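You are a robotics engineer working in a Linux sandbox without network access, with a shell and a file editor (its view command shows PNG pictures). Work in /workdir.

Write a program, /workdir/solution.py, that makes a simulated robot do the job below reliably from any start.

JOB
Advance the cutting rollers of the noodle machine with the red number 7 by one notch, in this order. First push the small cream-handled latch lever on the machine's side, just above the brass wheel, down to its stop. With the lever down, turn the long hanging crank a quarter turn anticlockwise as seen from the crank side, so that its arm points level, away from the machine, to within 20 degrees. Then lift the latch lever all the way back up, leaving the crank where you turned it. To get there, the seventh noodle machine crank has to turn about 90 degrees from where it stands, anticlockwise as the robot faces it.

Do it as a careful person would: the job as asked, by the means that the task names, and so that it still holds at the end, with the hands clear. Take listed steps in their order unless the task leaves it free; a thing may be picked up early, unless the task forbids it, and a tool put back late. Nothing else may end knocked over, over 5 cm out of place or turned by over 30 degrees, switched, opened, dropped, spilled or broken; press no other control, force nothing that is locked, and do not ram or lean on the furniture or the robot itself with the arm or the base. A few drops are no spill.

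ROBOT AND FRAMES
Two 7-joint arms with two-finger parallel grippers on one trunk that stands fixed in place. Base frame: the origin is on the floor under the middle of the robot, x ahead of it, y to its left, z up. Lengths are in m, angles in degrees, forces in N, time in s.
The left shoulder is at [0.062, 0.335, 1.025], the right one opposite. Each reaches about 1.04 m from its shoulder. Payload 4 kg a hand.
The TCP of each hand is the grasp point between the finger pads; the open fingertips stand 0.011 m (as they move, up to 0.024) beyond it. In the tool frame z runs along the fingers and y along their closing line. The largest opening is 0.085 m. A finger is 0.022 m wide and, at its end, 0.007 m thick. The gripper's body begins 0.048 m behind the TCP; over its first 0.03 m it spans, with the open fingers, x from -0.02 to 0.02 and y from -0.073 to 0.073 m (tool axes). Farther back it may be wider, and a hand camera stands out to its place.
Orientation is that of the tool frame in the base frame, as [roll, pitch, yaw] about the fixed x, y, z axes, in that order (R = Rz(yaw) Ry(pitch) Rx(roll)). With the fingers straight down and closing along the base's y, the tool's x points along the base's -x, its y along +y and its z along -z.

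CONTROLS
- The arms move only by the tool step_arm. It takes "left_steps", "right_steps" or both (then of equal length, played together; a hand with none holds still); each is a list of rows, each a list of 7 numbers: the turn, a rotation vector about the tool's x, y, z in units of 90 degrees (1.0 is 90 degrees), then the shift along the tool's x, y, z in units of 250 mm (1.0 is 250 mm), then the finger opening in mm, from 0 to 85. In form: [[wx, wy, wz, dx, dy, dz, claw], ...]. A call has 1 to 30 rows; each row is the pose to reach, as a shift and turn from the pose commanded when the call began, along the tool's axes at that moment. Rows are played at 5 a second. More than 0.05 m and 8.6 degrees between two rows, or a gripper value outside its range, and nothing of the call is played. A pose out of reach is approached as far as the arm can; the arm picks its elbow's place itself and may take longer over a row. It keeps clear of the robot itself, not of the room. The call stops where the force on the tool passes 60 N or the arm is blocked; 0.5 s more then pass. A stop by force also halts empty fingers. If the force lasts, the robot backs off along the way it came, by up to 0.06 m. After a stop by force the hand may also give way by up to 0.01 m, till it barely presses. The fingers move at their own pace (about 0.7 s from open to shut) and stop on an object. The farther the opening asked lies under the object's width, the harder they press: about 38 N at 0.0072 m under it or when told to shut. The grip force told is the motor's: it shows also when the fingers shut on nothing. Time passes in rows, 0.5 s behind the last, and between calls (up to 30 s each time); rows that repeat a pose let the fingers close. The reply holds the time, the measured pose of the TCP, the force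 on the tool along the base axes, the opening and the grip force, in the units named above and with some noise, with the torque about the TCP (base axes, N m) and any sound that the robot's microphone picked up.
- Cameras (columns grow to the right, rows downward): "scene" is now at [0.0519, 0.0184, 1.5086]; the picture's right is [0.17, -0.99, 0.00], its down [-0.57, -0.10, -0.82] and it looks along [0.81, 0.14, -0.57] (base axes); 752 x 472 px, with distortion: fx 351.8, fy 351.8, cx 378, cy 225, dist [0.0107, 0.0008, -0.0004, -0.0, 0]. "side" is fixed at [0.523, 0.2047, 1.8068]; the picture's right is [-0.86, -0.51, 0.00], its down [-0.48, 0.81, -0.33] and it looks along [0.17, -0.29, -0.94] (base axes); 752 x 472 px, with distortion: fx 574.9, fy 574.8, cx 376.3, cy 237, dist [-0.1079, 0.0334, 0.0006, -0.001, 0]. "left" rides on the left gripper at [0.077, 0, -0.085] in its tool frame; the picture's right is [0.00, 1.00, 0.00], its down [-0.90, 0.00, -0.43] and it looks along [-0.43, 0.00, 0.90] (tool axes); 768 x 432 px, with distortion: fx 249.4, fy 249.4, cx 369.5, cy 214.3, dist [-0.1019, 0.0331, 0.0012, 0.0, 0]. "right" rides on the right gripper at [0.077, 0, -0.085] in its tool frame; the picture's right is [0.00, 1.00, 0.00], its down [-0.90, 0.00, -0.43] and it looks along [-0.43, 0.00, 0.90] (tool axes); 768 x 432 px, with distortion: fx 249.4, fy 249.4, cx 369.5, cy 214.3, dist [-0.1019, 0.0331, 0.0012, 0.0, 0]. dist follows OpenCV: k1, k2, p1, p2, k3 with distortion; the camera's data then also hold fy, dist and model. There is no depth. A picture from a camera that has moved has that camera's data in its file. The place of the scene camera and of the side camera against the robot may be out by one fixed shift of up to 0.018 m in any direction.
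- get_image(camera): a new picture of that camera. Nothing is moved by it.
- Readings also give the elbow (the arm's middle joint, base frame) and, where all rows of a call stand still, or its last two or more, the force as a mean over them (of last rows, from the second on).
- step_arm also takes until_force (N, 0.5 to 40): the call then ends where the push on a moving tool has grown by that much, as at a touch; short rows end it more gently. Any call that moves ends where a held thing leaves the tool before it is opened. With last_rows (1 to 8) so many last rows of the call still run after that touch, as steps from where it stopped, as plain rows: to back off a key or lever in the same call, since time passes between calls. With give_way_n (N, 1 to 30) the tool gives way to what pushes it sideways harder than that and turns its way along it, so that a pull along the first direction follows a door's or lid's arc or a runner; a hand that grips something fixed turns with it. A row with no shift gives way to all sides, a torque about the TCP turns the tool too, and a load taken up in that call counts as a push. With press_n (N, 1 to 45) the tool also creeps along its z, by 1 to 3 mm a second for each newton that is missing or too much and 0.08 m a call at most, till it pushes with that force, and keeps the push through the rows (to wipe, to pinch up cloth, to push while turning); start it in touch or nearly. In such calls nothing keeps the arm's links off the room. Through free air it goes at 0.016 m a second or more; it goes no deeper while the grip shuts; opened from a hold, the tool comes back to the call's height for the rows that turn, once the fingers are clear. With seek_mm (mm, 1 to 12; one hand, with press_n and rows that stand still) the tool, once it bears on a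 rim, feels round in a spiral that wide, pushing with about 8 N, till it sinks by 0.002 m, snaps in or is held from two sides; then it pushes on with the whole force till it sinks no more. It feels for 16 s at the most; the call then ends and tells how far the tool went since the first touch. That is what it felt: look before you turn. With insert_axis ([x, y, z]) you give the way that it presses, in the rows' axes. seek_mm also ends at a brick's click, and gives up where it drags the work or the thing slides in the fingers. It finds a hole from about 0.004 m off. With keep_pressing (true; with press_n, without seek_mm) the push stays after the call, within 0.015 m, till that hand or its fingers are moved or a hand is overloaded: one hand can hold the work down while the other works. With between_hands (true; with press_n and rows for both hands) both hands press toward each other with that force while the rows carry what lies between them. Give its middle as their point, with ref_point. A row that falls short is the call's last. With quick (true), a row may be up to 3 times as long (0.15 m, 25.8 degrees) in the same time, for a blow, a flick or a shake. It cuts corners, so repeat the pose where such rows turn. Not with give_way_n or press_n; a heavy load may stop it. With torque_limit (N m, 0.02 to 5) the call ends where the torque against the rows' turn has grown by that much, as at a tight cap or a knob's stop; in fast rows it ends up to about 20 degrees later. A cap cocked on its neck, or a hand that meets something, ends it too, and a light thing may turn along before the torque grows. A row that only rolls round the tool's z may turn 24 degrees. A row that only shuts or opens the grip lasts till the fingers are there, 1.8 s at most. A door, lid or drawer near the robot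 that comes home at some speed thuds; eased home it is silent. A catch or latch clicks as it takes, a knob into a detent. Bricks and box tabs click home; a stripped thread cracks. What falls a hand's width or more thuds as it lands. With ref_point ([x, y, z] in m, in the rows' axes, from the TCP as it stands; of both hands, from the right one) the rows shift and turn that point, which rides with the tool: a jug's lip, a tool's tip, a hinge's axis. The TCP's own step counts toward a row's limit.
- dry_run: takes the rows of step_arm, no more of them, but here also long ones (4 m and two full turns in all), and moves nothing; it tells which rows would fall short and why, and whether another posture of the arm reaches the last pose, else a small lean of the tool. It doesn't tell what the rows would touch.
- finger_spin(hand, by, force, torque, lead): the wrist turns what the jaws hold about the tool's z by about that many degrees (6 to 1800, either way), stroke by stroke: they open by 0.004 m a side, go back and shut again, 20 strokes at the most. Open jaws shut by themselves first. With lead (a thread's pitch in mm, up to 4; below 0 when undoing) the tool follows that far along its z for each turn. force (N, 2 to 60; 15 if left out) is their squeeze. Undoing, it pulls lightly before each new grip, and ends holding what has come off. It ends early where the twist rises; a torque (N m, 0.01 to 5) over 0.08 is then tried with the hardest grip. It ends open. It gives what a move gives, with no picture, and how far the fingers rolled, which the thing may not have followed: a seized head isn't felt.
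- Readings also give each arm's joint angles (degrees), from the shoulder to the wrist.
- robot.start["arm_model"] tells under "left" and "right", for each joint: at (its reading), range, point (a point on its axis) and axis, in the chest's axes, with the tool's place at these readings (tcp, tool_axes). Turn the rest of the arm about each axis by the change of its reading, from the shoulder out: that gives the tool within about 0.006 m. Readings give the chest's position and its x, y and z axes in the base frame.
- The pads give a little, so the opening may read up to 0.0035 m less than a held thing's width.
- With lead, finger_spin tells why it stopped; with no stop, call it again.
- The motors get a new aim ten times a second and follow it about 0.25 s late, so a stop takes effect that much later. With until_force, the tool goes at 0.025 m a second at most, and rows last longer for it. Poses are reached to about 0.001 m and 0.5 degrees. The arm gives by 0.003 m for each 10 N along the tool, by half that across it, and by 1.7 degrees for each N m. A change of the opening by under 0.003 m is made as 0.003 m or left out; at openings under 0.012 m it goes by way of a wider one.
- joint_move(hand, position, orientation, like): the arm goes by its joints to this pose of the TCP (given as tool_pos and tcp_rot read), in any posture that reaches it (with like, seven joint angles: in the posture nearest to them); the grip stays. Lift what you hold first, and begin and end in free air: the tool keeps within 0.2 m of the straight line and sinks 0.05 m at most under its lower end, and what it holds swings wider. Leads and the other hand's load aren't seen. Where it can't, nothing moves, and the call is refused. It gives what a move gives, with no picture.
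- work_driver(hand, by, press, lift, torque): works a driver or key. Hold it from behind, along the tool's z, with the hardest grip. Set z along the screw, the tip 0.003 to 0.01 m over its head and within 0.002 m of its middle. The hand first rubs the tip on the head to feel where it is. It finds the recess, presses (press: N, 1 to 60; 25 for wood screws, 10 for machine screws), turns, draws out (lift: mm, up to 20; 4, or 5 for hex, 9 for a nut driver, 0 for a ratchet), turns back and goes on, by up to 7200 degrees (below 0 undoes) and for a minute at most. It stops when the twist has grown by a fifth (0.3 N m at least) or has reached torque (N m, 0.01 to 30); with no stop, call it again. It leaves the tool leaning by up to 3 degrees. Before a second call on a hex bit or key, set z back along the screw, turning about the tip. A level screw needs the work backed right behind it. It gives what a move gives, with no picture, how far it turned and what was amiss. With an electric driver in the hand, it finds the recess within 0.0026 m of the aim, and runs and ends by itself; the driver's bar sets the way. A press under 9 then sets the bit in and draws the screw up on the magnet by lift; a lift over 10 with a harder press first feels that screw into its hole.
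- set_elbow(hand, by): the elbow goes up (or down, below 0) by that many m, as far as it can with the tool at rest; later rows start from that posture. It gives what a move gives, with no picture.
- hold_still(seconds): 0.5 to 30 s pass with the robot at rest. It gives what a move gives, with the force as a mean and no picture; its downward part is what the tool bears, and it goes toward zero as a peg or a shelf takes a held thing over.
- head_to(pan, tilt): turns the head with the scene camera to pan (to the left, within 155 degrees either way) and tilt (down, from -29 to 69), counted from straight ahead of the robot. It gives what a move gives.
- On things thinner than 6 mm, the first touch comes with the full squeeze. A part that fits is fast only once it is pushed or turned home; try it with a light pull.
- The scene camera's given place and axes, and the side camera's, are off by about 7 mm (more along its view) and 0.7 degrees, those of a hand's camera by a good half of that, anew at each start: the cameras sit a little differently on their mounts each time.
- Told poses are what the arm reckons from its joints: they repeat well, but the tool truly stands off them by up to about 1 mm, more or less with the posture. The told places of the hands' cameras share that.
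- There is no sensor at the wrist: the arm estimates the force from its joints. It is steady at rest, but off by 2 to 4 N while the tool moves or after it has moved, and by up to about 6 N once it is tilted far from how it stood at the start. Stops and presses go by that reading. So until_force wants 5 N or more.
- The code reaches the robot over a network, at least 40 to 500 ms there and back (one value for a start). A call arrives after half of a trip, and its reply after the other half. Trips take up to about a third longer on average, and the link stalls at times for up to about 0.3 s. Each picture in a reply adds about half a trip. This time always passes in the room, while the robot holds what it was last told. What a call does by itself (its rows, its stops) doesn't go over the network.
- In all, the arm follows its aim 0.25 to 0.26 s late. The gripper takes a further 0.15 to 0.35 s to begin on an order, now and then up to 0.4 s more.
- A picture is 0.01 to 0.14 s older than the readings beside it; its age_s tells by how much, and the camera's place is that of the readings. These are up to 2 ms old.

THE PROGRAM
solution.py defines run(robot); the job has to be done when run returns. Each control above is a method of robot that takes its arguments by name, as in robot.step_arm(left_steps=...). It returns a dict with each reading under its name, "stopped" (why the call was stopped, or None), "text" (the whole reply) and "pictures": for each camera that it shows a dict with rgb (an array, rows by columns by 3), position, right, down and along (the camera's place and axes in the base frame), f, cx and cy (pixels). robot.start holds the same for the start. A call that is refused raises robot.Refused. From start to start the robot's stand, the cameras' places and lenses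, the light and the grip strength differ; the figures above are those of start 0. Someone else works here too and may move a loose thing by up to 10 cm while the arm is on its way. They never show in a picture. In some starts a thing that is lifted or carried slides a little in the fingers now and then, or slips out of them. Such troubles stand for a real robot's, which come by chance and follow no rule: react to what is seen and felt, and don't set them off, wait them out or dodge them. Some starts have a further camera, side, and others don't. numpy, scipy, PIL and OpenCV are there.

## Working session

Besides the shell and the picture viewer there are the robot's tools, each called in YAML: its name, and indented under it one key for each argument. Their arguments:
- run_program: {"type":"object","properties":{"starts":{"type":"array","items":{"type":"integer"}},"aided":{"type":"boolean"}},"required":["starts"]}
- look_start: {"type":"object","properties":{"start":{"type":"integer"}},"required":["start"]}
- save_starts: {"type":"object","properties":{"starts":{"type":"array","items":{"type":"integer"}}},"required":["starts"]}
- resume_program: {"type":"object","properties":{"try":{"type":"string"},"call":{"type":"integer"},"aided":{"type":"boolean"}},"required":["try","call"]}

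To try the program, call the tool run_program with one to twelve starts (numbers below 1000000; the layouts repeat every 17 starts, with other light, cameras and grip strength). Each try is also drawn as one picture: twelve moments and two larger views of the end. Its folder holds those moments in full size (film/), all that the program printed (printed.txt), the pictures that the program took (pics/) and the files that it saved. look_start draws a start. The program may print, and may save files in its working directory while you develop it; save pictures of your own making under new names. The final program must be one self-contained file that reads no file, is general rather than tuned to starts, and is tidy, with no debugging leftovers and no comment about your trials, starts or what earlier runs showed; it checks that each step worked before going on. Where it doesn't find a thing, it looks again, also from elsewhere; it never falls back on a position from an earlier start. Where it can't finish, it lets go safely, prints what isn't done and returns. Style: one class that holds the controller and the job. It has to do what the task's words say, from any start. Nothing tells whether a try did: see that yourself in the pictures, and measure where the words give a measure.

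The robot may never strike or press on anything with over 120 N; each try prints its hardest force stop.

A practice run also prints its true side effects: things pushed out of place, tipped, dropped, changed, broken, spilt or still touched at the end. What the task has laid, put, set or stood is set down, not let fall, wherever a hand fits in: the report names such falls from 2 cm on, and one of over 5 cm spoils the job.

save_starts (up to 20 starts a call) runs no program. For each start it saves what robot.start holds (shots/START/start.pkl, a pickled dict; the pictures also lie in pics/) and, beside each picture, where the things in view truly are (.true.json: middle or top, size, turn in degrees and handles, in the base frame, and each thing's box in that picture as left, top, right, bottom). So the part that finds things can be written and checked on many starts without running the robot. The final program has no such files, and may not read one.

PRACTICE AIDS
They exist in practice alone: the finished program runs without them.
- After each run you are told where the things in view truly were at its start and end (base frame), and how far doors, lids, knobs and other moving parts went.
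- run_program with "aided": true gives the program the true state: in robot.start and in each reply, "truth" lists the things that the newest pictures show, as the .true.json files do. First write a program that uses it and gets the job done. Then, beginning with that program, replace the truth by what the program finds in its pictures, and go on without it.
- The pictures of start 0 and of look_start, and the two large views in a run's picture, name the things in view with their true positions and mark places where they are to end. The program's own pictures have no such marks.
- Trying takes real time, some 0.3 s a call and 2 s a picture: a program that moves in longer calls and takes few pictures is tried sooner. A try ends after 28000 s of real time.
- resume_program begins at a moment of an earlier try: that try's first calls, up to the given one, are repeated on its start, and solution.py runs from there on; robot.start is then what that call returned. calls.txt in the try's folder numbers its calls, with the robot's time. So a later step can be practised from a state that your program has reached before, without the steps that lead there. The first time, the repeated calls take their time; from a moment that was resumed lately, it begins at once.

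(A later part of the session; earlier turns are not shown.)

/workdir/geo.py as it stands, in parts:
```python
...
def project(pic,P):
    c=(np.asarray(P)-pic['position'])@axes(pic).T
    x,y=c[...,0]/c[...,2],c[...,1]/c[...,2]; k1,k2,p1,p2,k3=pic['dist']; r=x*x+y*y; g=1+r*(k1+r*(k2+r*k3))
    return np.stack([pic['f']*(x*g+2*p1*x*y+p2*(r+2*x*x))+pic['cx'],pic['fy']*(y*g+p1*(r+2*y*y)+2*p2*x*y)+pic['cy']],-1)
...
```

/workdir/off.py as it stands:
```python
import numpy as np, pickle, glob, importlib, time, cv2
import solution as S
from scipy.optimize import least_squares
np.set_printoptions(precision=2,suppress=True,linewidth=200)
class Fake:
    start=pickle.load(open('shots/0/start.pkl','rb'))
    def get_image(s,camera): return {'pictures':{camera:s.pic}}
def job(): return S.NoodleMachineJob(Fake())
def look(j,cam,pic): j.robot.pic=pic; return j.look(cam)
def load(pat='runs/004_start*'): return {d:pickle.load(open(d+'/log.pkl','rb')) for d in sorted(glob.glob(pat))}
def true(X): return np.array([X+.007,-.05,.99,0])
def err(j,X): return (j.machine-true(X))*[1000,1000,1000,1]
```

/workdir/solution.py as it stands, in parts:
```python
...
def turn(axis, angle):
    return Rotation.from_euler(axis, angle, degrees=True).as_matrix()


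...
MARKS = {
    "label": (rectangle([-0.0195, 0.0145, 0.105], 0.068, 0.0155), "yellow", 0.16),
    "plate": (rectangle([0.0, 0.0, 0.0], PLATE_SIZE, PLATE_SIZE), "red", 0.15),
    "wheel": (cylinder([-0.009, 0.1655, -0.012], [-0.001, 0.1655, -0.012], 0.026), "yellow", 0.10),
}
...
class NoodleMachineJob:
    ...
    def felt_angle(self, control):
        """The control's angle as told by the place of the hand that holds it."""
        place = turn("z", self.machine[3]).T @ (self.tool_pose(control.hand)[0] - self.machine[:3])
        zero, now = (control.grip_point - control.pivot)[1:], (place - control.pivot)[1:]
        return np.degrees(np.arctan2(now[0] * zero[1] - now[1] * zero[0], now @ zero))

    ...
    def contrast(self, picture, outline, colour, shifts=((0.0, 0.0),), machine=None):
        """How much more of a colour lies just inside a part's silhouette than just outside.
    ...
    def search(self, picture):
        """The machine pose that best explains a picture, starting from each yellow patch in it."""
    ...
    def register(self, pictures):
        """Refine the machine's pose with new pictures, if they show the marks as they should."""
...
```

```bash
cd /workdir && cat > margins.py <<'EOF'
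import sys, json, glob, numpy as np
from PIL import Image
from off import *
from multiprocessing import Pool
def pic(f):
    d=json.load(open(f[:-4]+'.json')); d['rgb']=np.array(Image.open(f).convert('RGB')); return d
def scan(j,c,p):
    arm=c.outline-c.pivot
    outward=arm.mean(0)*[0,1,1]/np.hypot(*arm.mean(0)[1:])
    v=np.array([max(j.contrast(p,(arm+s*outward)@S.turn('x',-a).T+c.pivot,c.colour)[0] for s in (-.002,0,.002)) for a in c.scan])
    k=v.argmax(); far=np.abs(c.scan-c.scan[k])>12
    return c.scan[k],v[k],v[far].max()
def one(d):
    fs=[f for f in sorted(glob.glob(d+'/pics/*.png')) if not f.split('/')[-1].startswith('000')]
    cams=[f[:-4].split('_')[-1] for f in fs]
    j=job(); out=[d.split('/')[-1], 'n=%d'%len(fs)]
    p=look(j,cams[0],pic(fs[0])); j.machine=j.search(p); ok=j.register([p])
    X=round((j.machine[0]-.007)/.05)*.05
    out.append('far %s %s'%(ok,err(j,X)))
    mins={}
    for k in range(3):
        ps=[look(j,cams[i],pic(fs[i])) for i in (1+2*k,2+2*k)]
        j.register(ps)
    for p in j.pictures:
        for n,(o,c,l) in S.MARKS.items():
            if n in p['sightings']:
                px=j.project(p,o.mean(0))[0][0]
                v=j.contrast(p,o,c,[p['sightings'][n]-px])[0]
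                key=n[0]+('S' if p['camera']=='scene' else 'H'); mins[key]=min(mins.get(key,9),round(v,2))
    out.append('err %s agree %s 7:%.2f'%(err(j,X),[int(p['agreeing']) for p in j.pictures],max(map(j.likeness_to_seven,j.pictures))))
    out.append(' '.join('%s=%.2f'%kv for kv in mins.items()))
    out.append('\n     '+' | '.join('%s %.1f %.2f/%.2f'%((c[0],)+scan(j,S.LEVER if c=='left' else S.CRANK,look(j,c,pic(f)))) for f,c in zip(fs[7:],cams[7:])))
    return ' '.join(out)
if __name__=='__main__':
    with Pool(4) as P:
        for r in P.map(one,sorted(sum([glob.glob(a) for a in sys.argv[1:]],[]))): print(r)
EOF
time python margins.py 'runs/005_start*' 'runs/006_start*'
```

```text
005_start0 n=15 far True [ -2.52 -15.38  -2.31  -1.41] err [ 0.01 -0.64 -0.57 -0.18] agree [3, 3, 3, 3, 3, 3, 3] 7:0.97 lS=0.37 pS=0.47 wS=0.27 lH=0.42 pH=0.49 wH=0.24 
     l 0.0 0.78/0.15 | l 40.0 0.69/0.08 | r 0.0 0.28/0.03 | r 90.0 0.37/0.01 | l 40.0 0.67/0.07 | l 0.0 0.82/0.18 | l 0.0 0.80/0.16 | r 90.0 0.37/0.01
005_start1 n=15 far True [ 2.64 -0.53 -7.7  -1.84] err [-0.21 -0.08  0.17 -0.2 ] agree [3, 3, 3, 3, 3, 3, 3] 7:0.97 lS=0.40 pS=0.50 wS=0.22 lH=0.40 pH=0.46 wH=0.21 
     l 0.0 0.74/0.15 | l 40.0 0.66/0.11 | r 0.5 0.28/0.02 | r 90.0 0.36/0.01 | l 40.0 0.65/0.10 | l 0.0 0.83/0.12 | l 0.0 0.82/0.14 | r 90.0 0.36/0.01
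005_start2 n=15 far True [22.97 30.3  -0.03 -1.4 ] err [ 1.69  0.99 -0.55  0.31] agree [3, 3, 3, 3, 3, 3, 3] 7:0.97 lS=0.32 pS=0.40 wS=0.20 lH=0.36 pH=0.48 wH=0.19 
     l 0.0 0.74/0.12 | l 40.0 0.67/0.11 | r 0.0 0.30/0.03 | r 90.0 0.35/0.01 | l 40.0 0.66/0.09 | l 0.0 0.81/0.13 | l 0.5 0.81/0.13 | r 90.0 0.36/0.01
006_start101 n=15 far True [24.34 22.17  9.59 -0.64] err [51.15 -1.4  -1.8  -0.5 ] agree [3, 3, 3, 3, 3, 3, 3] 7:0.97 lS=0.36 pS=0.53 wS=0.27 lH=0.41 pH=0.46 wH=0.23 
     l -0.5 0.76/0.13 | l 39.5 0.71/0.08 | r 0.0 0.28/0.03 | r 90.0 0.36/0.00 | l 40.0 0.71/0.11 | l -0.5 0.85/0.16 | l -0.5 0.84/0.18 | r 90.0 0.36/0.00
006_start102 n=15 far True [ 20.53  20.6  -20.84  -1.42] err [-0.84 -0.26 -0.47 -0.3 ] agree [3, 3, 3, 3, 3, 3, 3] 7:0.98 lS=0.35 pS=0.42 wS=0.24 lH=0.48 pH=0.51 wH=0.25 
     l -0.5 0.84/0.15 | l 40.0 0.75/0.10 | r 0.0 0.28/0.02 | r 90.0 0.36/0.01 | l 40.0 0.73/0.08 | l -0.5 0.94/0.17 | l -0.5 0.94/0.16 | r 90.0 0.36/0.01
006_start103 n=15 far True [ 19.59  -6.76 -26.79  -0.52] err [-0.06 -0.21 -0.11 -0.27] agree [3, 3, 3, 3, 3, 3, 2] 7:0.97 lS=0.35 pS=0.52 wS=0.23 lH=0.43 pH=0.42 wH=0.21 
     l 0.0 0.65/0.12 | l 40.0 0.56/0.09 | r 0.5 0.29/0.02 | r 90.0 0.37/0.00 | l 40.0 0.55/0.10 | l 0.0 0.72/0.12 | l 0.0 0.71/0.13 | r 90.0 0.37/0.00
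006_start104 n=15 far True [  9.14  10.78 -25.97  -1.75] err [ 0.72  0.63 -0.69 -0.23] agree [3, 3, 3, 3, 3, 3, 3] 7:0.97 lS=0.34 pS=0.49 wS=0.25 lH=0.35 pH=0.38 wH=0.21 
     l 0.0 0.79/0.12 | l 40.0 0.72/0.12 | r 0.0 0.25/0.03 | r 91.0 0.33/0.01 | l 40.5 0.71/0.09 | l 0.0 0.92/0.14 | l 0.0 0.91/0.14 | r 91.0 0.33/0.01
006_start105 n=15 far True [ 23.13  18.76 -15.15  -2.08] err [ 0.45 -0.64  0.11 -0.23] agree [3, 3, 3, 3, 3, 3, 3] 7:0.97 lS=0.33 pS=0.44 wS=0.22 lH=0.40 pH=0.50 wH=0.20 
     l 0.0 0.88/0.14 | l 40.0 0.73/0.10 | r 0.0 0.30/0.03 | r 90.5 0.34/0.01 | l 40.0 0.72/0.07 | l 0.0 0.92/0.16 | l 0.0 0.92/0.16 | r 90.5 0.34/0.01
006_start106 n=15 far True [ 21.02 -15.58 -13.37  -1.36] err [-1.05 -0.99 -0.01 -0.37] agree [3, 3, 3, 3, 3, 3, 2] 7:0.97 lS=0.40 pS=0.53 wS=0.23 lH=0.40 pH=0.48 wH=0.22 
     l -0.5 0.70/0.13 | l 39.5 0.64/0.06 | r 0.5 0.30/0.02 | r 91.0 0.37/0.00 | l 39.5 0.64/0.08 | l 0.0 0.76/0.15 | l 0.0 0.74/0.16 | r 91.0 0.36/0.00
006_start107 n=15 far True [22.75 20.42 -6.08 -1.13] err [ 0.25 -0.54 -0.07 -0.1 ] agree [3, 3, 3, 3, 3, 3, 3] 7:0.97 lS=0.36 pS=0.49 wS=0.26 lH=0.41 pH=0.51 wH=0.22 
     l 0.0 0.84/0.15 | l 39.5 0.79/0.11 | r 0.0 0.30/0.02 | r 90.0 0.37/0.01 | l 40.0 0.78/0.09 | l 0.0 0.93/0.15 | l 0.0 0.93/0.16 | r 90.0 0.38/0.01
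006_start108 n=15 far True [ 18.74   0.75 -17.54  -2.34] err [-0.74 -0.78 -0.06 -0.01] agree [3, 3, 3, 3, 3, 3, 3] 7:0.97 lS=0.34 pS=0.44 wS=0.22 lH=0.43 pH=0.46 wH=0.21 
     l 0.0 0.76/0.11 | l 39.5 0.70/0.10 | r 0.0 0.27/0.04 | r 90.5 0.31/0.00 | l 39.5 0.69/0.08 | l 0.0 0.82/0.13 | l 0.0 0.82/0.13 | r 90.5 0.31/0.00
006_start109 n=15 far True [ -5.47 -11.07 -24.46  -2.57] err [-0.63 -0.04 -0.17 -0.36] agree [3, 3, 3, 3, 3, 3, 3] 7:0.97 lS=0.34 pS=0.39 wS=0.23 lH=0.40 pH=0.49 wH=0.23 
     l 0.0 0.69/0.13 | l 40.0 0.59/0.10 | r 0.5 0.29/0.03 | r 90.5 0.35/0.01 | l 40.0 0.58/0.09 | l -0.5 0.75/0.17 | l -0.5 0.74/0.17 | r 90.5 0.35/0.00
006_start110 n=15 far True [ 17.39   6.94 -20.83  -2.15] err [ 0.22 -1.44 -1.51 -0.3 ] agree [3, 3, 3, 3, 3, 3, 3] 7:0.98 lS=0.35 pS=0.41 wS=0.21 lH=0.41 pH=0.58 wH=0.19 
     l 0.0 0.86/0.13 | l 40.0 0.81/0.09 | r 0.5 0.33/0.03 | r 89.5 0.38/0.00 | l 40.0 0.82/0.11 | l 0.0 0.96/0.15 | l 0.0 0.96/0.15 | r 89.5 0.38/0.00
006_start111 n=15 far True [ 20.3    2.08 -23.37  -2.18] err [-0.56 -0.61 -1.21  0.02] agree [3, 3, 3, 3, 3, 3, 3] 7:0.97 lS=0.31 pS=0.42 wS=0.24 lH=0.38 pH=0.38 wH=0.20 
     l 0.0 0.69/0.13 | l 39.5 0.69/0.08 | r 0.0 0.23/0.02 | r 90.5 0.32/0.00 | l 39.5 0.66/0.10 | l 0.0 0.74/0.13 | l 0.0 0.74/0.18 | r 90.5 0.32/0.01
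006_start112 n=15 far True [-1.12 16.59 10.17 -0.89] err [-1.81 -0.27  0.95 -0.14] agree [3, 3, 3, 3, 3, 3, 3] 7:0.97 lS=0.38 pS=0.50 wS=0.25 lH=0.45 pH=0.49 wH=0.22 
     l 0.0 0.75/0.12 | l 40.0 0.62/0.10 | r 0.5 0.30/0.03 | r 90.5 0.35/0.01 | l 40.0 0.62/0.10 | l 0.5 0.82/0.11 | l 0.5 0.78/0.14 | r 90.5 0.36/0.01
real	0m40.554s
user	1m7.918s
sys	0m5.547s
```

```bash
cd /workdir && cp solution_backup_v1.py solution.py && cat >> solution.py <<'EOF'


HEAD_DIRECTIONS = ()


class Interrupted(NoodleMachineJob):
    done = set()
    goal = None

    def operate(self, control, goal):
        self.goal = goal
        super().operate(control, goal)

    def holds(self, control):
        key = (control.name, self.goal)
        middle = 20 if control.stops else 45
        if key not in self.done and abs(self.felt_angle(control) - middle) < 9:
            self.done.add(key)
            print("test: interrupting", key, round(self.felt_angle(control), 1))
            return False
        return super().holds(control)


def run(robot):
    job = Interrupted(robot)
    job.done = set()
    job.run()
    print("machine", job.machine.round(4))
EOF
```

```text
(no output)
```

run_program:
  starts: [0,1,2]
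  aided: false

```text
start 0: the program ran to its end; ended at 201 s after 119 calls; force stops 0; side effects: none; picture: runs/007_start0/film.png
truly, at the start (base frame, m): seventh noodle machine slitter lever middle [0.769, 0.085, 1.062], turned to 0.0 degrees (shut 0.0, open 40.0); seventh noodle machine crank middle [0.76, -0.17, 0.988], turned to 0.0 degrees (shut 0.0, open 360.0)
truly, at the end (base frame, m): seventh noodle machine slitter lever middle [0.769, 0.085, 1.062], turned to 0.0 degrees (shut 0.0, open 40.0); seventh noodle machine crank middle [0.76, -0.272, 1.089], turned to 89.7 degrees (shut 0.0, open 360.0); seventh noodle machine idler gear middle [0.797, -0.128, 1.118], turned to 77.1 degrees (shut 0.0, open 360.0); seventh noodle machine crank side gap knob middle [0.842, 0.188, 1.178], turned to 0.0 degrees (shut 0.0, open 180.0); seventh noodle machine feed roller middle [0.892, -0.039, 1.135], turned to -29.9 degrees (shut 0.0, open 360.0); seventh noodle machine slitting roller middle [0.909, 0.076, 1.064], turned to -37.7 degrees (shut 0.0, open 360.0); seventh noodle machine back roller middle [0.905, 0.046, 1.135], turned to 29.9 degrees (shut 0.0, open 360.0); seventh noodle machine gear side gap knob middle [0.958, 0.188, 1.178], turned to 0.0 degrees (shut 0.0, open 180.0)
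truly, parts that move: seventh noodle machine slitter lever turns from 0 (shut) to 40 (open) degrees: 0 at the start, 0 to 40 on the way, 0 at the end; seventh noodle machine crank turns from 0 (shut) to 360 (open) degrees: 0 at the start, 0 to 89.7 on the way, 89.7 at the end; seventh noodle machine crank side gap knob turns from 0 (shut) to 180 (open) degrees: 0 at the start, 0 to 0 on the way, 0 at the end; seventh noodle machine back roller turns from 0 (shut) to 360 (open) degrees: 0 at the start, 0 to 29.9 on the way, 29.9 at the end; seventh noodle machine slitting roller turns from 0 (shut) to 360 (open) degrees: -0 at the start, -37.7 to -0 on the way, -37.7 at the end; seventh noodle machine idler gear turns from 0 (shut) to 360 (open) degrees: 0 at the start, 0 to 77.1 on the way, 77.1 at the end; seventh noodle machine feed roller turns from 0 (shut) to 360 (open) degrees: -0 at the start, -29.9 to -0 on the way, -29.9 at the end; seventh noodle machine gear side gap knob turns from 0 (shut) to 180 (open) degrees: 0 at the start, 0 to 0 on the way, 0 at the end
test: interrupting ('latch lever', 40.0) 11.1
The latch lever stands at 11.5 degrees (goal 40).
The latch lever stands at 40.0 degrees (goal 40).
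test: interrupting ('crank', 90.0) 38.1
The crank stands at 38.0 degrees (goal 90).
The crank stands at 90.0 degrees (goal 90).
test: interrupting ('latch lever', 0.0) 25.9
The latch lever stands at 26.5 degrees (goal 0).
The latch lever stands at -0.5 degrees (goal 0).
Done: the crank stands level and the latch lever is up again.
machine [ 0.8073 -0.0506  0.9891 -0.3173]

start 1: the program ran to its end; ended at 213 s after 119 calls; force stops 0; side effects: none; picture: runs/007_start1/film.png
truly, at the start (base frame, m): seventh noodle machine slitter lever middle [0.869, 0.085, 1.062], turned to 0.0 degrees (shut 0.0, open 40.0); seventh noodle machine crank middle [0.86, -0.17, 0.988], turned to 0.0 degrees (shut 0.0, open 360.0)
truly, at the end (base frame, m): seventh noodle machine slitter lever middle [0.869, 0.085, 1.062], turned to 0.0 degrees (shut 0.0, open 40.0); seventh noodle machine crank middle [0.86, -0.272, 1.09], turned to 90.0 degrees (shut 0.0, open 360.0); seventh noodle machine idler gear middle [0.897, -0.127, 1.118], turned to 77.4 degrees (shut 0.0, open 360.0); seventh noodle machine crank side gap knob middle [0.942, 0.188, 1.178], turned to 0.0 degrees (shut 0.0, open 180.0); seventh noodle machine feed roller middle [0.992, -0.039, 1.135], turned to -30.0 degrees (shut 0.0, open 360.0); seventh noodle machine slitting roller middle [1.009, 0.076, 1.064], turned to -37.8 degrees (shut 0.0, open 360.0); seventh noodle machine back roller middle [1.005, 0.046, 1.135], turned to 30.0 degrees (shut 0.0, open 360.0); seventh noodle machine gear side gap knob middle [1.058, 0.188, 1.178], turned to 0.0 degrees (shut 0.0, open 180.0)
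truly, parts that move: seventh noodle machine slitter lever turns from 0 (shut) to 40 (open) degrees: 0 at the start, 0 to 40 on the way, 0 at the end; seventh noodle machine crank turns from 0 (shut) to 360 (open) degrees: 0 at the start, 0 to 90 on the way, 90 at the end; seventh noodle machine crank side gap knob turns from 0 (shut) to 180 (open) degrees: 0 at the start, 0 to 0 on the way, 0 at the end; seventh noodle machine slitting roller turns from 0 (shut) to 360 (open) degrees: -0 at the start, -37.8 to -0 on the way, -37.8 at the end; seventh noodle machine back roller turns from 0 (shut) to 360 (open) degrees: 0 at the start, 0 to 30 on the way, 30 at the end; seventh noodle machine gear side gap knob turns from 0 (shut) to 180 (open) degrees: 0 at the start, 0 to 0 on the way, 0 at the end; seventh noodle machine idler gear turns from 0 (shut) to 360 (open) degrees: 0 at the start, 0 to 77.4 on the way, 77.4 at the end; seventh noodle machine feed roller turns from 0 (shut) to 360 (open) degrees: -0 at the start, -30 to -0 on the way, -30 at the end
test: interrupting ('latch lever', 40.0) 12.4
The latch lever stands at 12.5 degrees (goal 40).
The latch lever stands at 39.5 degrees (goal 40).
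test: interrupting ('crank', 90.0) 37.0
The crank stands at 37.5 degrees (goal 90).
The crank stands at 90.5 degrees (goal 90).
test: interrupting ('latch lever', 0.0) 26.4
The latch lever stands at 26.5 degrees (goal 0).
The latch lever stands at 0.0 degrees (goal 0).
Done: the crank stands level and the latch lever is up again.
machine [ 0.9062 -0.0502  0.9905 -0.1565]

start 2: the program ran to its end; ended at 190 s after 118 calls; force stops 0; side effects: none; picture: runs/007_start2/film.png
truly, at the start (base frame, m): seventh noodle machine slitter lever middle [0.819, 0.085, 1.062], turned to 0.0 degrees (shut 0.0, open 40.0); seventh noodle machine crank middle [0.81, -0.17, 0.988], turned to 0.0 degrees (shut 0.0, open 360.0)
truly, at the end (base frame, m): seventh noodle machine slitter lever middle [0.819, 0.085, 1.062], turned to 0.0 degrees (shut 0.0, open 40.0); seventh noodle machine crank middle [0.81, -0.272, 1.09], turned to 90.2 degrees (shut 0.0, open 360.0); seventh noodle machine idler gear middle [0.847, -0.127, 1.118], turned to 77.6 degrees (shut 0.0, open 360.0); seventh noodle machine crank side gap knob middle [0.892, 0.188, 1.178], turned to 0.0 degrees (shut 0.0, open 180.0); seventh noodle machine feed roller middle [0.942, -0.039, 1.135], turned to -30.1 degrees (shut 0.0, open 360.0); seventh noodle machine slitting roller middle [0.959, 0.076, 1.064], turned to -37.9 degrees (shut 0.0, open 360.0); seventh noodle machine back roller middle [0.955, 0.046, 1.135], turned to 30.1 degrees (shut 0.0, open 360.0); seventh noodle machine gear side gap knob middle [1.008, 0.188, 1.178], turned to 0.0 degrees (shut 0.0, open 180.0)
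truly, parts that move: seventh noodle machine slitter lever turns from 0 (shut) to 40 (open) degrees: 0 at the start, 0 to 40 on the way, 0 at the end; seventh noodle machine crank turns from 0 (shut) to 360 (open) degrees: 0 at the start, -0.5 to 90.2 on the way, 90.2 at the end; seventh noodle machine crank side gap knob turns from 0 (shut) to 180 (open) degrees: 0 at the start, 0 to 0 on the way, 0 at the end; seventh noodle machine slitting roller turns from 0 (shut) to 360 (open) degrees: -0 at the start, -37.9 to 0.2 on the way, -37.9 at the end; seventh noodle machine back roller turns from 0 (shut) to 360 (open) degrees: 0 at the start, -0.2 to 30.1 on the way, 30.1 at the end; seventh noodle machine idler gear turns from 0 (shut) to 360 (open) degrees: 0 at the start, -0.4 to 77.6 on the way, 77.6 at the end; seventh noodle machine feed roller turns from 0 (shut) to 360 (open) degrees: -0 at the start, -30.1 to 0.2 on the way, -30.1 at the end; seventh noodle machine gear side gap knob turns from 0 (shut) to 180 (open) degrees: 0 at the start, 0 to 0 on the way, 0 at the end
test: interrupting ('latch lever', 40.0) 12.1
The latch lever stands at 13.0 degrees (goal 40).
The latch lever stands at 40.5 degrees (goal 40).
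test: interrupting ('crank', 90.0) 37.2
The crank stands at 37.0 degrees (goal 90).
The crank stands at 90.5 degrees (goal 90).
test: interrupting ('latch lever', 0.0) 25.6
The latch lever stands at 26.5 degrees (goal 0).
The latch lever stands at 0.0 degrees (goal 0).
Done: the crank stands level and the latch lever is up again.
machine [ 0.8585 -0.0495  0.9888 -0.1526]
```

```bash
cd /workdir && ls runs && echo '--- before restore' && diff solution.py solution_backup_v1.py | head -8; cp solution.py variant_recovery_test.py; cp solution_backup_v1.py solution.py && cmp solution.py runs/006_start112/solution.py && echo 'restored: identical to the batch-006 program'; tail -4 solution.py; echo '--- leftovers?'; grep -nEi 'test|debug|truth|open\(|pickle|imwrite|trial|start [0-9]' solution.py; python -m pyflakes solution.py 2>&1 | head; python -c "import solution; print('imports ok')"
```

```text
002_start0
003_start0
004_start1
004_start2
004_start3
004_start4
004_start5
004_start6
005_start0
005_start1
005_start2
006_start101
006_start102
006_start103
006_start104
006_start105
006_start106
006_start107
006_start108
006_start109
006_start110
006_start111
006_start112
007_start0
007_start1
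007_start2
--- before restore
495,522d494
< 
< 
< HEAD_DIRECTIONS = ()
< 
< 
< class Interrupted(NoodleMachineJob):
<     done = set()
restored: identical to the batch-006 program


def run(robot):
    NoodleMachineJob(robot).run()
--- leftovers?
python3.13: No module named pyflakes
imports ok
```

run_program:
  starts: [2031,4517,7768,13579,28004,56021,90210,314159,577215,866025]
  aided: false

```text
start 2031: the program ran to its end; ended at 179 s after 89 calls; force stops 0; side effects: none; picture: runs/008_start2031/film.png
truly, at the start (base frame, m): seventh noodle machine slitter lever middle [0.869, 0.085, 1.062], turned to 0.0 degrees (shut 0.0, open 40.0); seventh noodle machine crank middle [0.86, -0.17, 0.988], turned to 0.0 degrees (shut 0.0, open 360.0)
truly, at the end (base frame, m): seventh noodle machine slitter lever middle [0.869, 0.085, 1.062], turned to 0.0 degrees (shut 0.0, open 40.0); seventh noodle machine crank middle [0.86, -0.272, 1.09], turned to 89.9 degrees (shut 0.0, open 360.0); seventh noodle machine idler gear middle [0.897, -0.128, 1.118], turned to 77.3 degrees (shut 0.0, open 360.0); seventh noodle machine crank side gap knob middle [0.942, 0.188, 1.178], turned to 0.0 degrees (shut 0.0, open 180.0); seventh noodle machine feed roller middle [0.992, -0.039, 1.135], turned to -30.0 degrees (shut 0.0, open 360.0); seventh noodle machine slitting roller middle [1.009, 0.076, 1.064], turned to -37.8 degrees (shut 0.0, open 360.0); seventh noodle machine back roller middle [1.005, 0.046, 1.135], turned to 30.0 degrees (shut 0.0, open 360.0); seventh noodle machine gear side gap knob middle [1.058, 0.188, 1.178], turned to 0.0 degrees (shut 0.0, open 180.0)
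truly, parts that move: seventh noodle machine slitter lever turns from 0 (shut) to 40 (open) degrees: 0 at the start, 0 to 40 on the way, 0 at the end; seventh noodle machine crank turns from 0 (shut) to 360 (open) degrees: 0 at the start, 0 to 89.9 on the way, 89.9 at the end; seventh noodle machine crank side gap knob turns from 0 (shut) to 180 (open) degrees: 0 at the start, 0 to 0 on the way, 0 at the end; seventh noodle machine slitting roller turns from 0 (shut) to 360 (open) degrees: -0 at the start, -37.8 to -0 on the way, -37.8 at the end; seventh noodle machine back roller turns from 0 (shut) to 360 (open) degrees: 0 at the start, 0 to 30 on the way, 30 at the end; seventh noodle machine idler gear turns from 0 (shut) to 360 (open) degrees: 0 at the start, 0 to 77.4 on the way, 77.3 at the end; seventh noodle machine feed roller turns from 0 (shut) to 360 (open) degrees: -0 at the start, -30 to -0 on the way, -30 at the end; seventh noodle machine gear side gap knob turns from 0 (shut) to 180 (open) degrees: 0 at the start, 0 to 0 on the way, 0 at the end
The latch lever stands at 40.0 degrees (goal 40).
The crank stands at 90.5 degrees (goal 90).
The latch lever stands at 0.0 degrees (goal 0).
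Done: the crank stands level and the latch lever is up again.

start 4517: the program ran to its end; ended at 147 s after 87 calls; force stops 0; side effects: none; picture: runs/008_start4517/film.png
truly, at the start (base frame, m): seventh noodle machine slitter lever middle [0.869, 0.085, 1.062], turned to 0.0 degrees (shut 0.0, open 40.0); seventh noodle machine crank middle [0.86, -0.17, 0.988], turned to 0.0 degrees (shut 0.0, open 360.0)
truly, at the end (base frame, m): seventh noodle machine slitter lever middle [0.869, 0.085, 1.062], turned to 0.0 degrees (shut 0.0, open 40.0); seventh noodle machine crank middle [0.86, -0.272, 1.09], turned to 90.3 degrees (shut 0.0, open 360.0); seventh noodle machine idler gear middle [0.897, -0.127, 1.118], turned to 77.6 degrees (shut 0.0, open 360.0); seventh noodle machine crank side gap knob middle [0.942, 0.188, 1.178], turned to 0.0 degrees (shut 0.0, open 180.0); seventh noodle machine feed roller middle [0.992, -0.039, 1.135], turned to -30.1 degrees (shut 0.0, open 360.0); seventh noodle machine slitting roller middle [1.009, 0.076, 1.064], turned to -37.9 degrees (shut 0.0, open 360.0); seventh noodle machine back roller middle [1.005, 0.046, 1.135], turned to 30.1 degrees (shut 0.0, open 360.0); seventh noodle machine gear side gap knob middle [1.058, 0.188, 1.178], turned to 0.0 degrees (shut 0.0, open 180.0)
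truly, parts that move: seventh noodle machine slitter lever turns from 0 (shut) to 40 (open) degrees: 0 at the start, 0 to 40 on the way, 0 at the end; seventh noodle machine crank turns from 0 (shut) to 360 (open) degrees: 0 at the start, 0 to 90.3 on the way, 90.3 at the end; seventh noodle machine crank side gap knob turns from 0 (shut) to 180 (open) degrees: 0 at the start, 0 to 0 on the way, 0 at the end; seventh noodle machine slitting roller turns from 0 (shut) to 360 (open) degrees: -0 at the start, -37.9 to -0 on the way, -37.9 at the end; seventh noodle machine back roller turns from 0 (shut) to 360 (open) degrees: 0 at the start, 0 to 30.1 on the way, 30.1 at the end; seventh noodle machine gear side gap knob turns from 0 (shut) to 180 (open) degrees: 0 at the start, 0 to 0 on the way, 0 at the end; seventh noodle machine idler gear turns from 0 (shut) to 360 (open) degrees: 0 at the start, 0 to 77.6 on the way, 77.6 at the end; seventh noodle machine feed roller turns from 0 (shut) to 360 (open) degrees: -0 at the start, -30.1 to -0 on the way, -30.1 at the end
The latch lever stands at 40.0 degrees (goal 40).
The crank stands at 90.5 degrees (goal 90).
The latch lever stands at 0.5 degrees (goal 0).
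Done: the crank stands level and the latch lever is up again.

start 7768: the program ran to its end; ended at 155 s after 89 calls; force stops 0; side effects: none; picture: runs/008_start7768/film.png
truly, at the start (base frame, m): seventh noodle machine slitter lever middle [0.819, 0.085, 1.062], turned to 0.0 degrees (shut 0.0, open 40.0); seventh noodle machine crank middle [0.81, -0.17, 0.988], turned to 0.0 degrees (shut 0.0, open 360.0)
truly, at the end (base frame, m): seventh noodle machine slitter lever middle [0.819, 0.085, 1.062], turned to 0.0 degrees (shut 0.0, open 40.0); seventh noodle machine crank middle [0.81, -0.272, 1.09], turned to 90.1 degrees (shut 0.0, open 360.0); seventh noodle machine idler gear middle [0.847, -0.128, 1.118], turned to 77.5 degrees (shut 0.0, open 360.0); seventh noodle machine crank side gap knob middle [0.892, 0.188, 1.178], turned to 0.0 degrees (shut 0.0, open 180.0); seventh noodle machine feed roller middle [0.942, -0.039, 1.135], turned to -30.0 degrees (shut 0.0, open 360.0); seventh noodle machine slitting roller middle [0.959, 0.076, 1.064], turned to -37.8 degrees (shut 0.0, open 360.0); seventh noodle machine back roller middle [0.955, 0.046, 1.135], turned to 30.0 degrees (shut 0.0, open 360.0); seventh noodle machine gear side gap knob middle [1.008, 0.188, 1.178], turned to 0.0 degrees (shut 0.0, open 180.0)
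truly, parts that move: seventh noodle machine slitter lever turns from 0 (shut) to 40 (open) degrees: 0 at the start, 0 to 40 on the way, 0 at the end; seventh noodle machine crank turns from 0 (shut) to 360 (open) degrees: 0 at the start, -0.2 to 90.1 on the way, 90.1 at the end; seventh noodle machine crank side gap knob turns from 0 (shut) to 180 (open) degrees: 0 at the start, 0 to 0 on the way, 0 at the end; seventh noodle machine slitting roller turns from 0 (shut) to 360 (open) degrees: -0 at the start, -37.8 to 0.1 on the way, -37.8 at the end; seventh noodle machine back roller turns from 0 (shut) to 360 (open) degrees: 0 at the start, -0.1 to 30 on the way, 30 at the end; seventh noodle machine idler gear turns from 0 (shut) to 360 (open) degrees: 0 at the start, -0.1 to 77.5 on the way, 77.5 at the end; seventh noodle machine gear side gap knob turns from 0 (shut) to 180 (open) degrees: 0 at the start, 0 to 0 on the way, 0 at the end; seventh noodle machine feed roller turns from 0 (shut) to 360 (open) degrees: -0 at the start, -30 to 0.1 on the way, -30 at the end
The latch lever stands at 40.0 degrees (goal 40).
The crank stands at 90.5 degrees (goal 90).
The latch lever stands at 0.0 degrees (goal 0).
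Done: the crank stands level and the latch lever is up again.

start 13579: the program ran to its end; ended at 137 s after 89 calls; force stops 0; side effects: none; picture: runs/008_start13579/film.png
truly, at the start (base frame, m): seventh noodle machine slitter lever middle [0.819, 0.085, 1.062], turned to 0.0 degrees (shut 0.0, open 40.0); seventh noodle machine crank middle [0.81, -0.17, 0.988], turned to 0.0 degrees (shut 0.0, open 360.0)
truly, at the end (base frame, m): seventh noodle machine slitter lever middle [0.819, 0.085, 1.062], turned to 0.0 degrees (shut 0.0, open 40.0); seventh noodle machine crank middle [0.81, -0.272, 1.089], turned to 89.5 degrees (shut 0.0, open 360.0); seventh noodle machine idler gear middle [0.847, -0.128, 1.118], turned to 77.0 degrees (shut 0.0, open 360.0); seventh noodle machine crank side gap knob middle [0.892, 0.188, 1.178], turned to 0.0 degrees (shut 0.0, open 180.0); seventh noodle machine feed roller middle [0.942, -0.039, 1.135], turned to -29.8 degrees (shut 0.0, open 360.0); seventh noodle machine slitting roller middle [0.959, 0.076, 1.064], turned to -37.6 degrees (shut 0.0, open 360.0); seventh noodle machine back roller middle [0.955, 0.046, 1.135], turned to 29.8 degrees (shut 0.0, open 360.0); seventh noodle machine gear side gap knob middle [1.008, 0.188, 1.178], turned to 0.0 degrees (shut 0.0, open 180.0)
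truly, parts that move: seventh noodle machine slitter lever turns from 0 (shut) to 40 (open) degrees: 0 at the start, 0 to 40 on the way, 0 at the end; seventh noodle machine crank turns from 0 (shut) to 360 (open) degrees: 0 at the start, 0 to 89.7 on the way, 89.5 at the end; seventh noodle machine crank side gap knob turns from 0 (shut) to 180 (open) degrees: 0 at the start, 0 to 0 on the way, 0 at the end; seventh noodle machine slitting roller turns from 0 (shut) to 360 (open) degrees: -0 at the start, -37.7 to -0 on the way, -37.6 at the end; seventh noodle machine back roller turns from 0 (shut) to 360 (open) degrees: 0 at the start, 0 to 29.9 on the way, 29.8 at the end; seventh noodle machine idler gear turns from 0 (shut) to 360 (open) degrees: 0 at the start, 0 to 77.1 on the way, 77 at the end; seventh noodle machine feed roller turns from 0 (shut) to 360 (open) degrees: -0 at the start, -29.9 to -0 on the way, -29.8 at the end; seventh noodle machine gear side gap knob turns from 0 (shut) to 180 (open) degrees: 0 at the start, 0 to 0 on the way, 0 at the end
The latch lever stands at 40.0 degrees (goal 40).
The crank stands at 89.5 degrees (goal 90).
The latch lever stands at 0.5 degrees (goal 0).
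Done: the crank stands level and the latch lever is up again.

start 28004: the program ran to its end; ended at 136 s after 89 calls; force stops 0; side effects: none; picture: runs/008_start28004/film.png
truly, at the start (base frame, m): seventh noodle machine slitter lever middle [0.819, 0.085, 1.062], turned to 0.0 degrees (shut 0.0, open 40.0); seventh noodle machine crank middle [0.81, -0.17, 0.988], turned to 0.0 degrees (shut 0.0, open 360.0)
truly, at the end (base frame, m): seventh noodle machine slitter lever middle [0.819, 0.085, 1.062], turned to 0.0 degrees (shut 0.0, open 40.0); seventh noodle machine crank middle [0.81, -0.272, 1.089], turned to 89.6 degrees (shut 0.0, open 360.0); seventh noodle machine idler gear middle [0.847, -0.128, 1.118], turned to 77.1 degrees (shut 0.0, open 360.0); seventh noodle machine crank side gap knob middle [0.892, 0.188, 1.178], turned to 0.0 degrees (shut 0.0, open 180.0); seventh noodle machine feed roller middle [0.942, -0.039, 1.135], turned to -29.9 degrees (shut 0.0, open 360.0); seventh noodle machine slitting roller middle [0.959, 0.076, 1.064], turned to -37.6 degrees (shut 0.0, open 360.0); seventh noodle machine back roller middle [0.955, 0.046, 1.135], turned to 29.9 degrees (shut 0.0, open 360.0); seventh noodle machine gear side gap knob middle [1.008, 0.188, 1.178], turned to 0.0 degrees (shut 0.0, open 180.0)
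truly, parts that move: seventh noodle machine slitter lever turns from 0 (shut) to 40 (open) degrees: 0 at the start, 0 to 40 on the way, 0 at the end; seventh noodle machine crank turns from 0 (shut) to 360 (open) degrees: 0 at the start, 0 to 89.7 on the way, 89.6 at the end; seventh noodle machine crank side gap knob turns from 0 (shut) to 180 (open) degrees: 0 at the start, 0 to 0 on the way, 0 at the end; seventh noodle machine slitting roller turns from 0 (shut) to 360 (open) degrees: -0 at the start, -37.7 to -0 on the way, -37.6 at the end; seventh noodle machine back roller turns from 0 (shut) to 360 (open) degrees: 0 at the start, 0 to 29.9 on the way, 29.9 at the end; seventh noodle machine idler gear turns from 0 (shut) to 360 (open) degrees: 0 at the start, 0 to 77.1 on the way, 77.1 at the end; seventh noodle machine feed roller turns from 0 (shut) to 360 (open) degrees: -0 at the start, -29.9 to -0 on the way, -29.9 at the end; seventh noodle machine gear side gap knob turns from 0 (shut) to 180 (open) degrees: 0 at the start, 0 to 0 on the way, 0 at the end
The latch lever stands at 40.5 degrees (goal 40).
The crank stands at 90.0 degrees (goal 90).
The latch lever stands at 0.0 degrees (goal 0).
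Done: the crank stands level and the latch lever is up again.

start 56021: the program ran to its end; ended at 158 s after 87 calls; force stops 0; side effects: none; picture: runs/008_start56021/film.png
truly, at the start (base frame, m): seventh noodle machine slitter lever middle [0.869, 0.085, 1.062], turned to 0.0 degrees (shut 0.0, open 40.0); seventh noodle machine crank middle [0.86, -0.17, 0.988], turned to 0.0 degrees (shut 0.0, open 360.0)
truly, at the end (base frame, m): seventh noodle machine slitter lever middle [0.869, 0.085, 1.062], turned to 0.0 degrees (shut 0.0, open 40.0); seventh noodle machine crank middle [0.86, -0.272, 1.089], turned to 89.2 degrees (shut 0.0, open 360.0); seventh noodle machine idler gear middle [0.897, -0.128, 1.118], turned to 76.7 degrees (shut 0.0, open 360.0); seventh noodle machine crank side gap knob middle [0.942, 0.188, 1.178], turned to 0.0 degrees (shut 0.0, open 180.0); seventh noodle machine feed roller middle [0.992, -0.039, 1.135], turned to -29.7 degrees (shut 0.0, open 360.0); seventh noodle machine slitting roller middle [1.009, 0.076, 1.064], turned to -37.5 degrees (shut 0.0, open 360.0); seventh noodle machine back roller middle [1.005, 0.046, 1.135], turned to 29.7 degrees (shut 0.0, open 360.0); seventh noodle machine gear side gap knob middle [1.058, 0.188, 1.178], turned to 0.0 degrees (shut 0.0, open 180.0)
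truly, parts that move: seventh noodle machine slitter lever turns from 0 (shut) to 40 (open) degrees: 0 at the start, 0 to 40 on the way, 0 at the end; seventh noodle machine crank turns from 0 (shut) to 360 (open) degrees: 0 at the start, 0 to 89.3 on the way, 89.2 at the end; seventh noodle machine crank side gap knob turns from 0 (shut) to 180 (open) degrees: 0 at the start, 0 to 0 on the way, 0 at the end; seventh noodle machine slitting roller turns from 0 (shut) to 360 (open) degrees: -0 at the start, -37.5 to -0 on the way, -37.5 at the end; seventh noodle machine back roller turns from 0 (shut) to 360 (open) degrees: 0 at the start, 0 to 29.8 on the way, 29.7 at the end; seventh noodle machine idler gear turns from 0 (shut) to 360 (open) degrees: 0 at the start, 0 to 76.8 on the way, 76.7 at the end; seventh noodle machine feed roller turns from 0 (shut) to 360 (open) degrees: -0 at the start, -29.8 to -0 on the way, -29.7 at the end; seventh noodle machine gear side gap knob turns from 0 (shut) to 180 (open) degrees: 0 at the start, 0 to 0 on the way, 0 at the end
The latch lever stands at 40.0 degrees (goal 40).
The crank stands at 89.5 degrees (goal 90).
The latch lever stands at 0.0 degrees (goal 0).
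Done: the crank stands level and the latch lever is up again.

start 90210: the program ran to its end; ended at 155 s after 88 calls; force stops 0; side effects: none; picture: runs/008_start90210/film.png
truly, at the start (base frame, m): seventh noodle machine slitter lever middle [0.869, 0.085, 1.062], turned to 0.0 degrees (shut 0.0, open 40.0); seventh noodle machine crank middle [0.86, -0.17, 0.988], turned to 0.0 degrees (shut 0.0, open 360.0)
truly, at the end (base frame, m): seventh noodle machine slitter lever middle [0.869, 0.085, 1.062], turned to 0.0 degrees (shut 0.0, open 40.0); seventh noodle machine crank middle [0.86, -0.272, 1.09], turned to 90.0 degrees (shut 0.0, open 360.0); seventh noodle machine idler gear middle [0.897, -0.128, 1.118], turned to 77.4 degrees (shut 0.0, open 360.0); seventh noodle machine crank side gap knob middle [0.942, 0.188, 1.178], turned to 0.0 degrees (shut 0.0, open 180.0); seventh noodle machine feed roller middle [0.992, -0.039, 1.135], turned to -30.0 degrees (shut 0.0, open 360.0); seventh noodle machine slitting roller middle [1.009, 0.076, 1.064], turned to -37.8 degrees (shut 0.0, open 360.0); seventh noodle machine back roller middle [1.005, 0.046, 1.135], turned to 30.0 degrees (shut 0.0, open 360.0); seventh noodle machine gear side gap knob middle [1.058, 0.188, 1.178], turned to 0.0 degrees (shut 0.0, open 180.0)
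truly, parts that move: seventh noodle machine slitter lever turns from 0 (shut) to 40 (open) degrees: 0 at the start, 0 to 40 on the way, 0 at the end; seventh noodle machine crank turns from 0 (shut) to 360 (open) degrees: 0 at the start, 0 to 90 on the way, 90 at the end; seventh noodle machine crank side gap knob turns from 0 (shut) to 180 (open) degrees: 0 at the start, 0 to 0 on the way, 0 at the end; seventh noodle machine slitting roller turns from 0 (shut) to 360 (open) degrees: -0 at the start, -37.8 to -0 on the way, -37.8 at the end; seventh noodle machine back roller turns from 0 (shut) to 360 (open) degrees: 0 at the start, 0 to 30 on the way, 30 at the end; seventh noodle machine gear side gap knob turns from 0 (shut) to 180 (open) degrees: 0 at the start, 0 to 0 on the way, 0 at the end; seventh noodle machine feed roller turns from 0 (shut) to 360 (open) degrees: -0 at the start, -30 to -0 on the way, -30 at the end; seventh noodle machine idler gear turns from 0 (shut) to 360 (open) degrees: 0 at the start, 0 to 77.4 on the way, 77.4 at the end
The latch lever stands at 39.5 degrees (goal 40).
The crank stands at 90.5 degrees (goal 90).
The latch lever stands at 0.0 degrees (goal 0).
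Done: the crank stands level and the latch lever is up again.

start 314159: the program ran to its end; ended at 146 s after 85 calls; force stops 0; side effects: none; picture: runs/008_start314159/film.png
truly, at the start (base frame, m): seventh noodle machine slitter lever middle [0.819, 0.085, 1.062], turned to 0.0 degrees (shut 0.0, open 40.0); seventh noodle machine crank middle [0.81, -0.17, 0.988], turned to 0.0 degrees (shut 0.0, open 360.0)
truly, at the end (base frame, m): seventh noodle machine slitter lever middle [0.819, 0.085, 1.062], turned to 0.0 degrees (shut 0.0, open 40.0); seventh noodle machine crank middle [0.81, -0.272, 1.09], turned to 89.8 degrees (shut 0.0, open 360.0); seventh noodle machine idler gear middle [0.847, -0.128, 1.118], turned to 77.2 degrees (shut 0.0, open 360.0); seventh noodle machine crank side gap knob middle [0.892, 0.188, 1.178], turned to 0.0 degrees (shut 0.0, open 180.0); seventh noodle machine feed roller middle [0.942, -0.039, 1.135], turned to -29.9 degrees (shut 0.0, open 360.0); seventh noodle machine slitting roller middle [0.959, 0.076, 1.064], turned to -37.7 degrees (shut 0.0, open 360.0); seventh noodle machine back roller middle [0.955, 0.046, 1.135], turned to 29.9 degrees (shut 0.0, open 360.0); seventh noodle machine gear side gap knob middle [1.008, 0.188, 1.178], turned to 0.0 degrees (shut 0.0, open 180.0)
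truly, parts that move: seventh noodle machine slitter lever turns from 0 (shut) to 40 (open) degrees: 0 at the start, 0 to 40 on the way, 0 at the end; seventh noodle machine crank turns from 0 (shut) to 360 (open) degrees: 0 at the start, 0 to 89.8 on the way, 89.8 at the end; seventh noodle machine crank side gap knob turns from 0 (shut) to 180 (open) degrees: 0 at the start, 0 to 0 on the way, 0 at the end; seventh noodle machine slitting roller turns from 0 (shut) to 360 (open) degrees: -0 at the start, -37.7 to -0 on the way, -37.7 at the end; seventh noodle machine back roller turns from 0 (shut) to 360 (open) degrees: 0 at the start, 0 to 29.9 on the way, 29.9 at the end; seventh noodle machine gear side gap knob turns from 0 (shut) to 180 (open) degrees: 0 at the start, 0 to 0 on the way, 0 at the end; seventh noodle machine feed roller turns from 0 (shut) to 360 (open) degrees: -0 at the start, -29.9 to -0 on the way, -29.9 at the end; seventh noodle machine idler gear turns from 0 (shut) to 360 (open) degrees: 0 at the start, 0 to 77.2 on the way, 77.2 at the end
The latch lever stands at 40.0 degrees (goal 40).
The crank stands at 90.5 degrees (goal 90).
The latch lever stands at 0.0 degrees (goal 0).
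Done: the crank stands level and the latch lever is up again.

start 577215: the program ran to its end; ended at 170 s after 88 calls; force stops 0; side effects: none; picture: runs/008_start577215/film.png
truly, at the start (base frame, m): seventh noodle machine slitter lever middle [0.869, 0.085, 1.062], turned to 0.0 degrees (shut 0.0, open 40.0); seventh noodle machine crank middle [0.86, -0.17, 0.988], turned to 0.0 degrees (shut 0.0, open 360.0)
truly, at the end (base frame, m): seventh noodle machine slitter lever middle [0.869, 0.085, 1.062], turned to 0.0 degrees (shut 0.0, open 40.0); seventh noodle machine crank middle [0.86, -0.272, 1.09], turned to 89.8 degrees (shut 0.0, open 360.0); seventh noodle machine idler gear middle [0.897, -0.128, 1.118], turned to 77.2 degrees (shut 0.0, open 360.0); seventh noodle machine crank side gap knob middle [0.942, 0.188, 1.178], turned to 0.0 degrees (shut 0.0, open 180.0); seventh noodle machine feed roller middle [0.992, -0.039, 1.135], turned to -29.9 degrees (shut 0.0, open 360.0); seventh noodle machine slitting roller middle [1.009, 0.076, 1.064], turned to -37.7 degrees (shut 0.0, open 360.0); seventh noodle machine back roller middle [1.005, 0.046, 1.135], turned to 29.9 degrees (shut 0.0, open 360.0); seventh noodle machine gear side gap knob middle [1.058, 0.188, 1.178], turned to 0.0 degrees (shut 0.0, open 180.0)
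truly, parts that move: seventh noodle machine slitter lever turns from 0 (shut) to 40 (open) degrees: 0 at the start, 0 to 40 on the way, 0 at the end; seventh noodle machine crank turns from 0 (shut) to 360 (open) degrees: 0 at the start, 0 to 89.8 on the way, 89.8 at the end; seventh noodle machine crank side gap knob turns from 0 (shut) to 180 (open) degrees: 0 at the start, 0 to 0 on the way, 0 at the end; seventh noodle machine slitting roller turns from 0 (shut) to 360 (open) degrees: -0 at the start, -37.7 to -0 on the way, -37.7 at the end; seventh noodle machine back roller turns from 0 (shut) to 360 (open) degrees: 0 at the start, 0 to 29.9 on the way, 29.9 at the end; seventh noodle machine idler gear turns from 0 (shut) to 360 (open) degrees: 0 at the start, 0 to 77.2 on the way, 77.2 at the end; seventh noodle machine gear side gap knob turns from 0 (shut) to 180 (open) degrees: 0 at the start, 0 to 0 on the way, 0 at the end; seventh noodle machine feed roller turns from 0 (shut) to 360 (open) degrees: -0 at the start, -29.9 to -0 on the way, -29.9 at the end
The latch lever stands at 40.0 degrees (goal 40).
The crank stands at 90.5 degrees (goal 90).
The latch lever stands at 0.0 degrees (goal 0).
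Done: the crank stands level and the latch lever is up again.

start 866025: the program ran to its end; ended at 139 s after 90 calls; force stops 0; side effects: none; picture: runs/008_start866025/film.png
truly, at the start (base frame, m): seventh noodle machine slitter lever middle [0.819, 0.085, 1.062], turned to 0.0 degrees (shut 0.0, open 40.0); seventh noodle machine crank middle [0.81, -0.17, 0.988], turned to 0.0 degrees (shut 0.0, open 360.0)
truly, at the end (base frame, m): seventh noodle machine slitter lever middle [0.819, 0.085, 1.062], turned to 0.0 degrees (shut 0.0, open 40.0); seventh noodle machine crank middle [0.81, -0.272, 1.091], turned to 90.5 degrees (shut 0.0, open 360.0); seventh noodle machine idler gear middle [0.847, -0.128, 1.118], turned to 77.9 degrees (shut 0.0, open 360.0); seventh noodle machine crank side gap knob middle [0.892, 0.188, 1.178], turned to 0.0 degrees (shut 0.0, open 180.0); seventh noodle machine feed roller middle [0.942, -0.039, 1.135], turned to -30.2 degrees (shut 0.0, open 360.0); seventh noodle machine slitting roller middle [0.959, 0.076, 1.064], turned to -38.0 degrees (shut 0.0, open 360.0); seventh noodle machine back roller middle [0.955, 0.046, 1.135], turned to 30.2 degrees (shut 0.0, open 360.0); seventh noodle machine gear side gap knob middle [1.008, 0.188, 1.178], turned to 0.0 degrees (shut 0.0, open 180.0)
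truly, parts that move: seventh noodle machine slitter lever turns from 0 (shut) to 40 (open) degrees: 0 at the start, 0 to 40 on the way, 0 at the end; seventh noodle machine crank turns from 0 (shut) to 360 (open) degrees: 0 at the start, 0 to 90.5 on the way, 90.5 at the end; seventh noodle machine crank side gap knob turns from 0 (shut) to 180 (open) degrees: 0 at the start, 0 to 0 on the way, 0 at the end; seventh noodle machine slitting roller turns from 0 (shut) to 360 (open) degrees: -0 at the start, -38 to -0 on the way, -38 at the end; seventh noodle machine back roller turns from 0 (shut) to 360 (open) degrees: 0 at the start, 0 to 30.2 on the way, 30.2 at the end; seventh noodle machine idler gear turns from 0 (shut) to 360 (open) degrees: 0 at the start, 0 to 77.9 on the way, 77.9 at the end; seventh noodle machine feed roller turns from 0 (shut) to 360 (open) degrees: -0 at the start, -30.2 to -0 on the way, -30.2 at the end; seventh noodle machine gear side gap knob turns from 0 (shut) to 180 (open) degrees: 0 at the start, 0 to 0 on the way, 0 at the end
The latch lever stands at 40.0 degrees (goal 40).
The crank stands at 91.0 degrees (goal 90).
The latch lever stands at 0.5 degrees (goal 0).
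Done: the crank stands level and the latch lever is up again.
```

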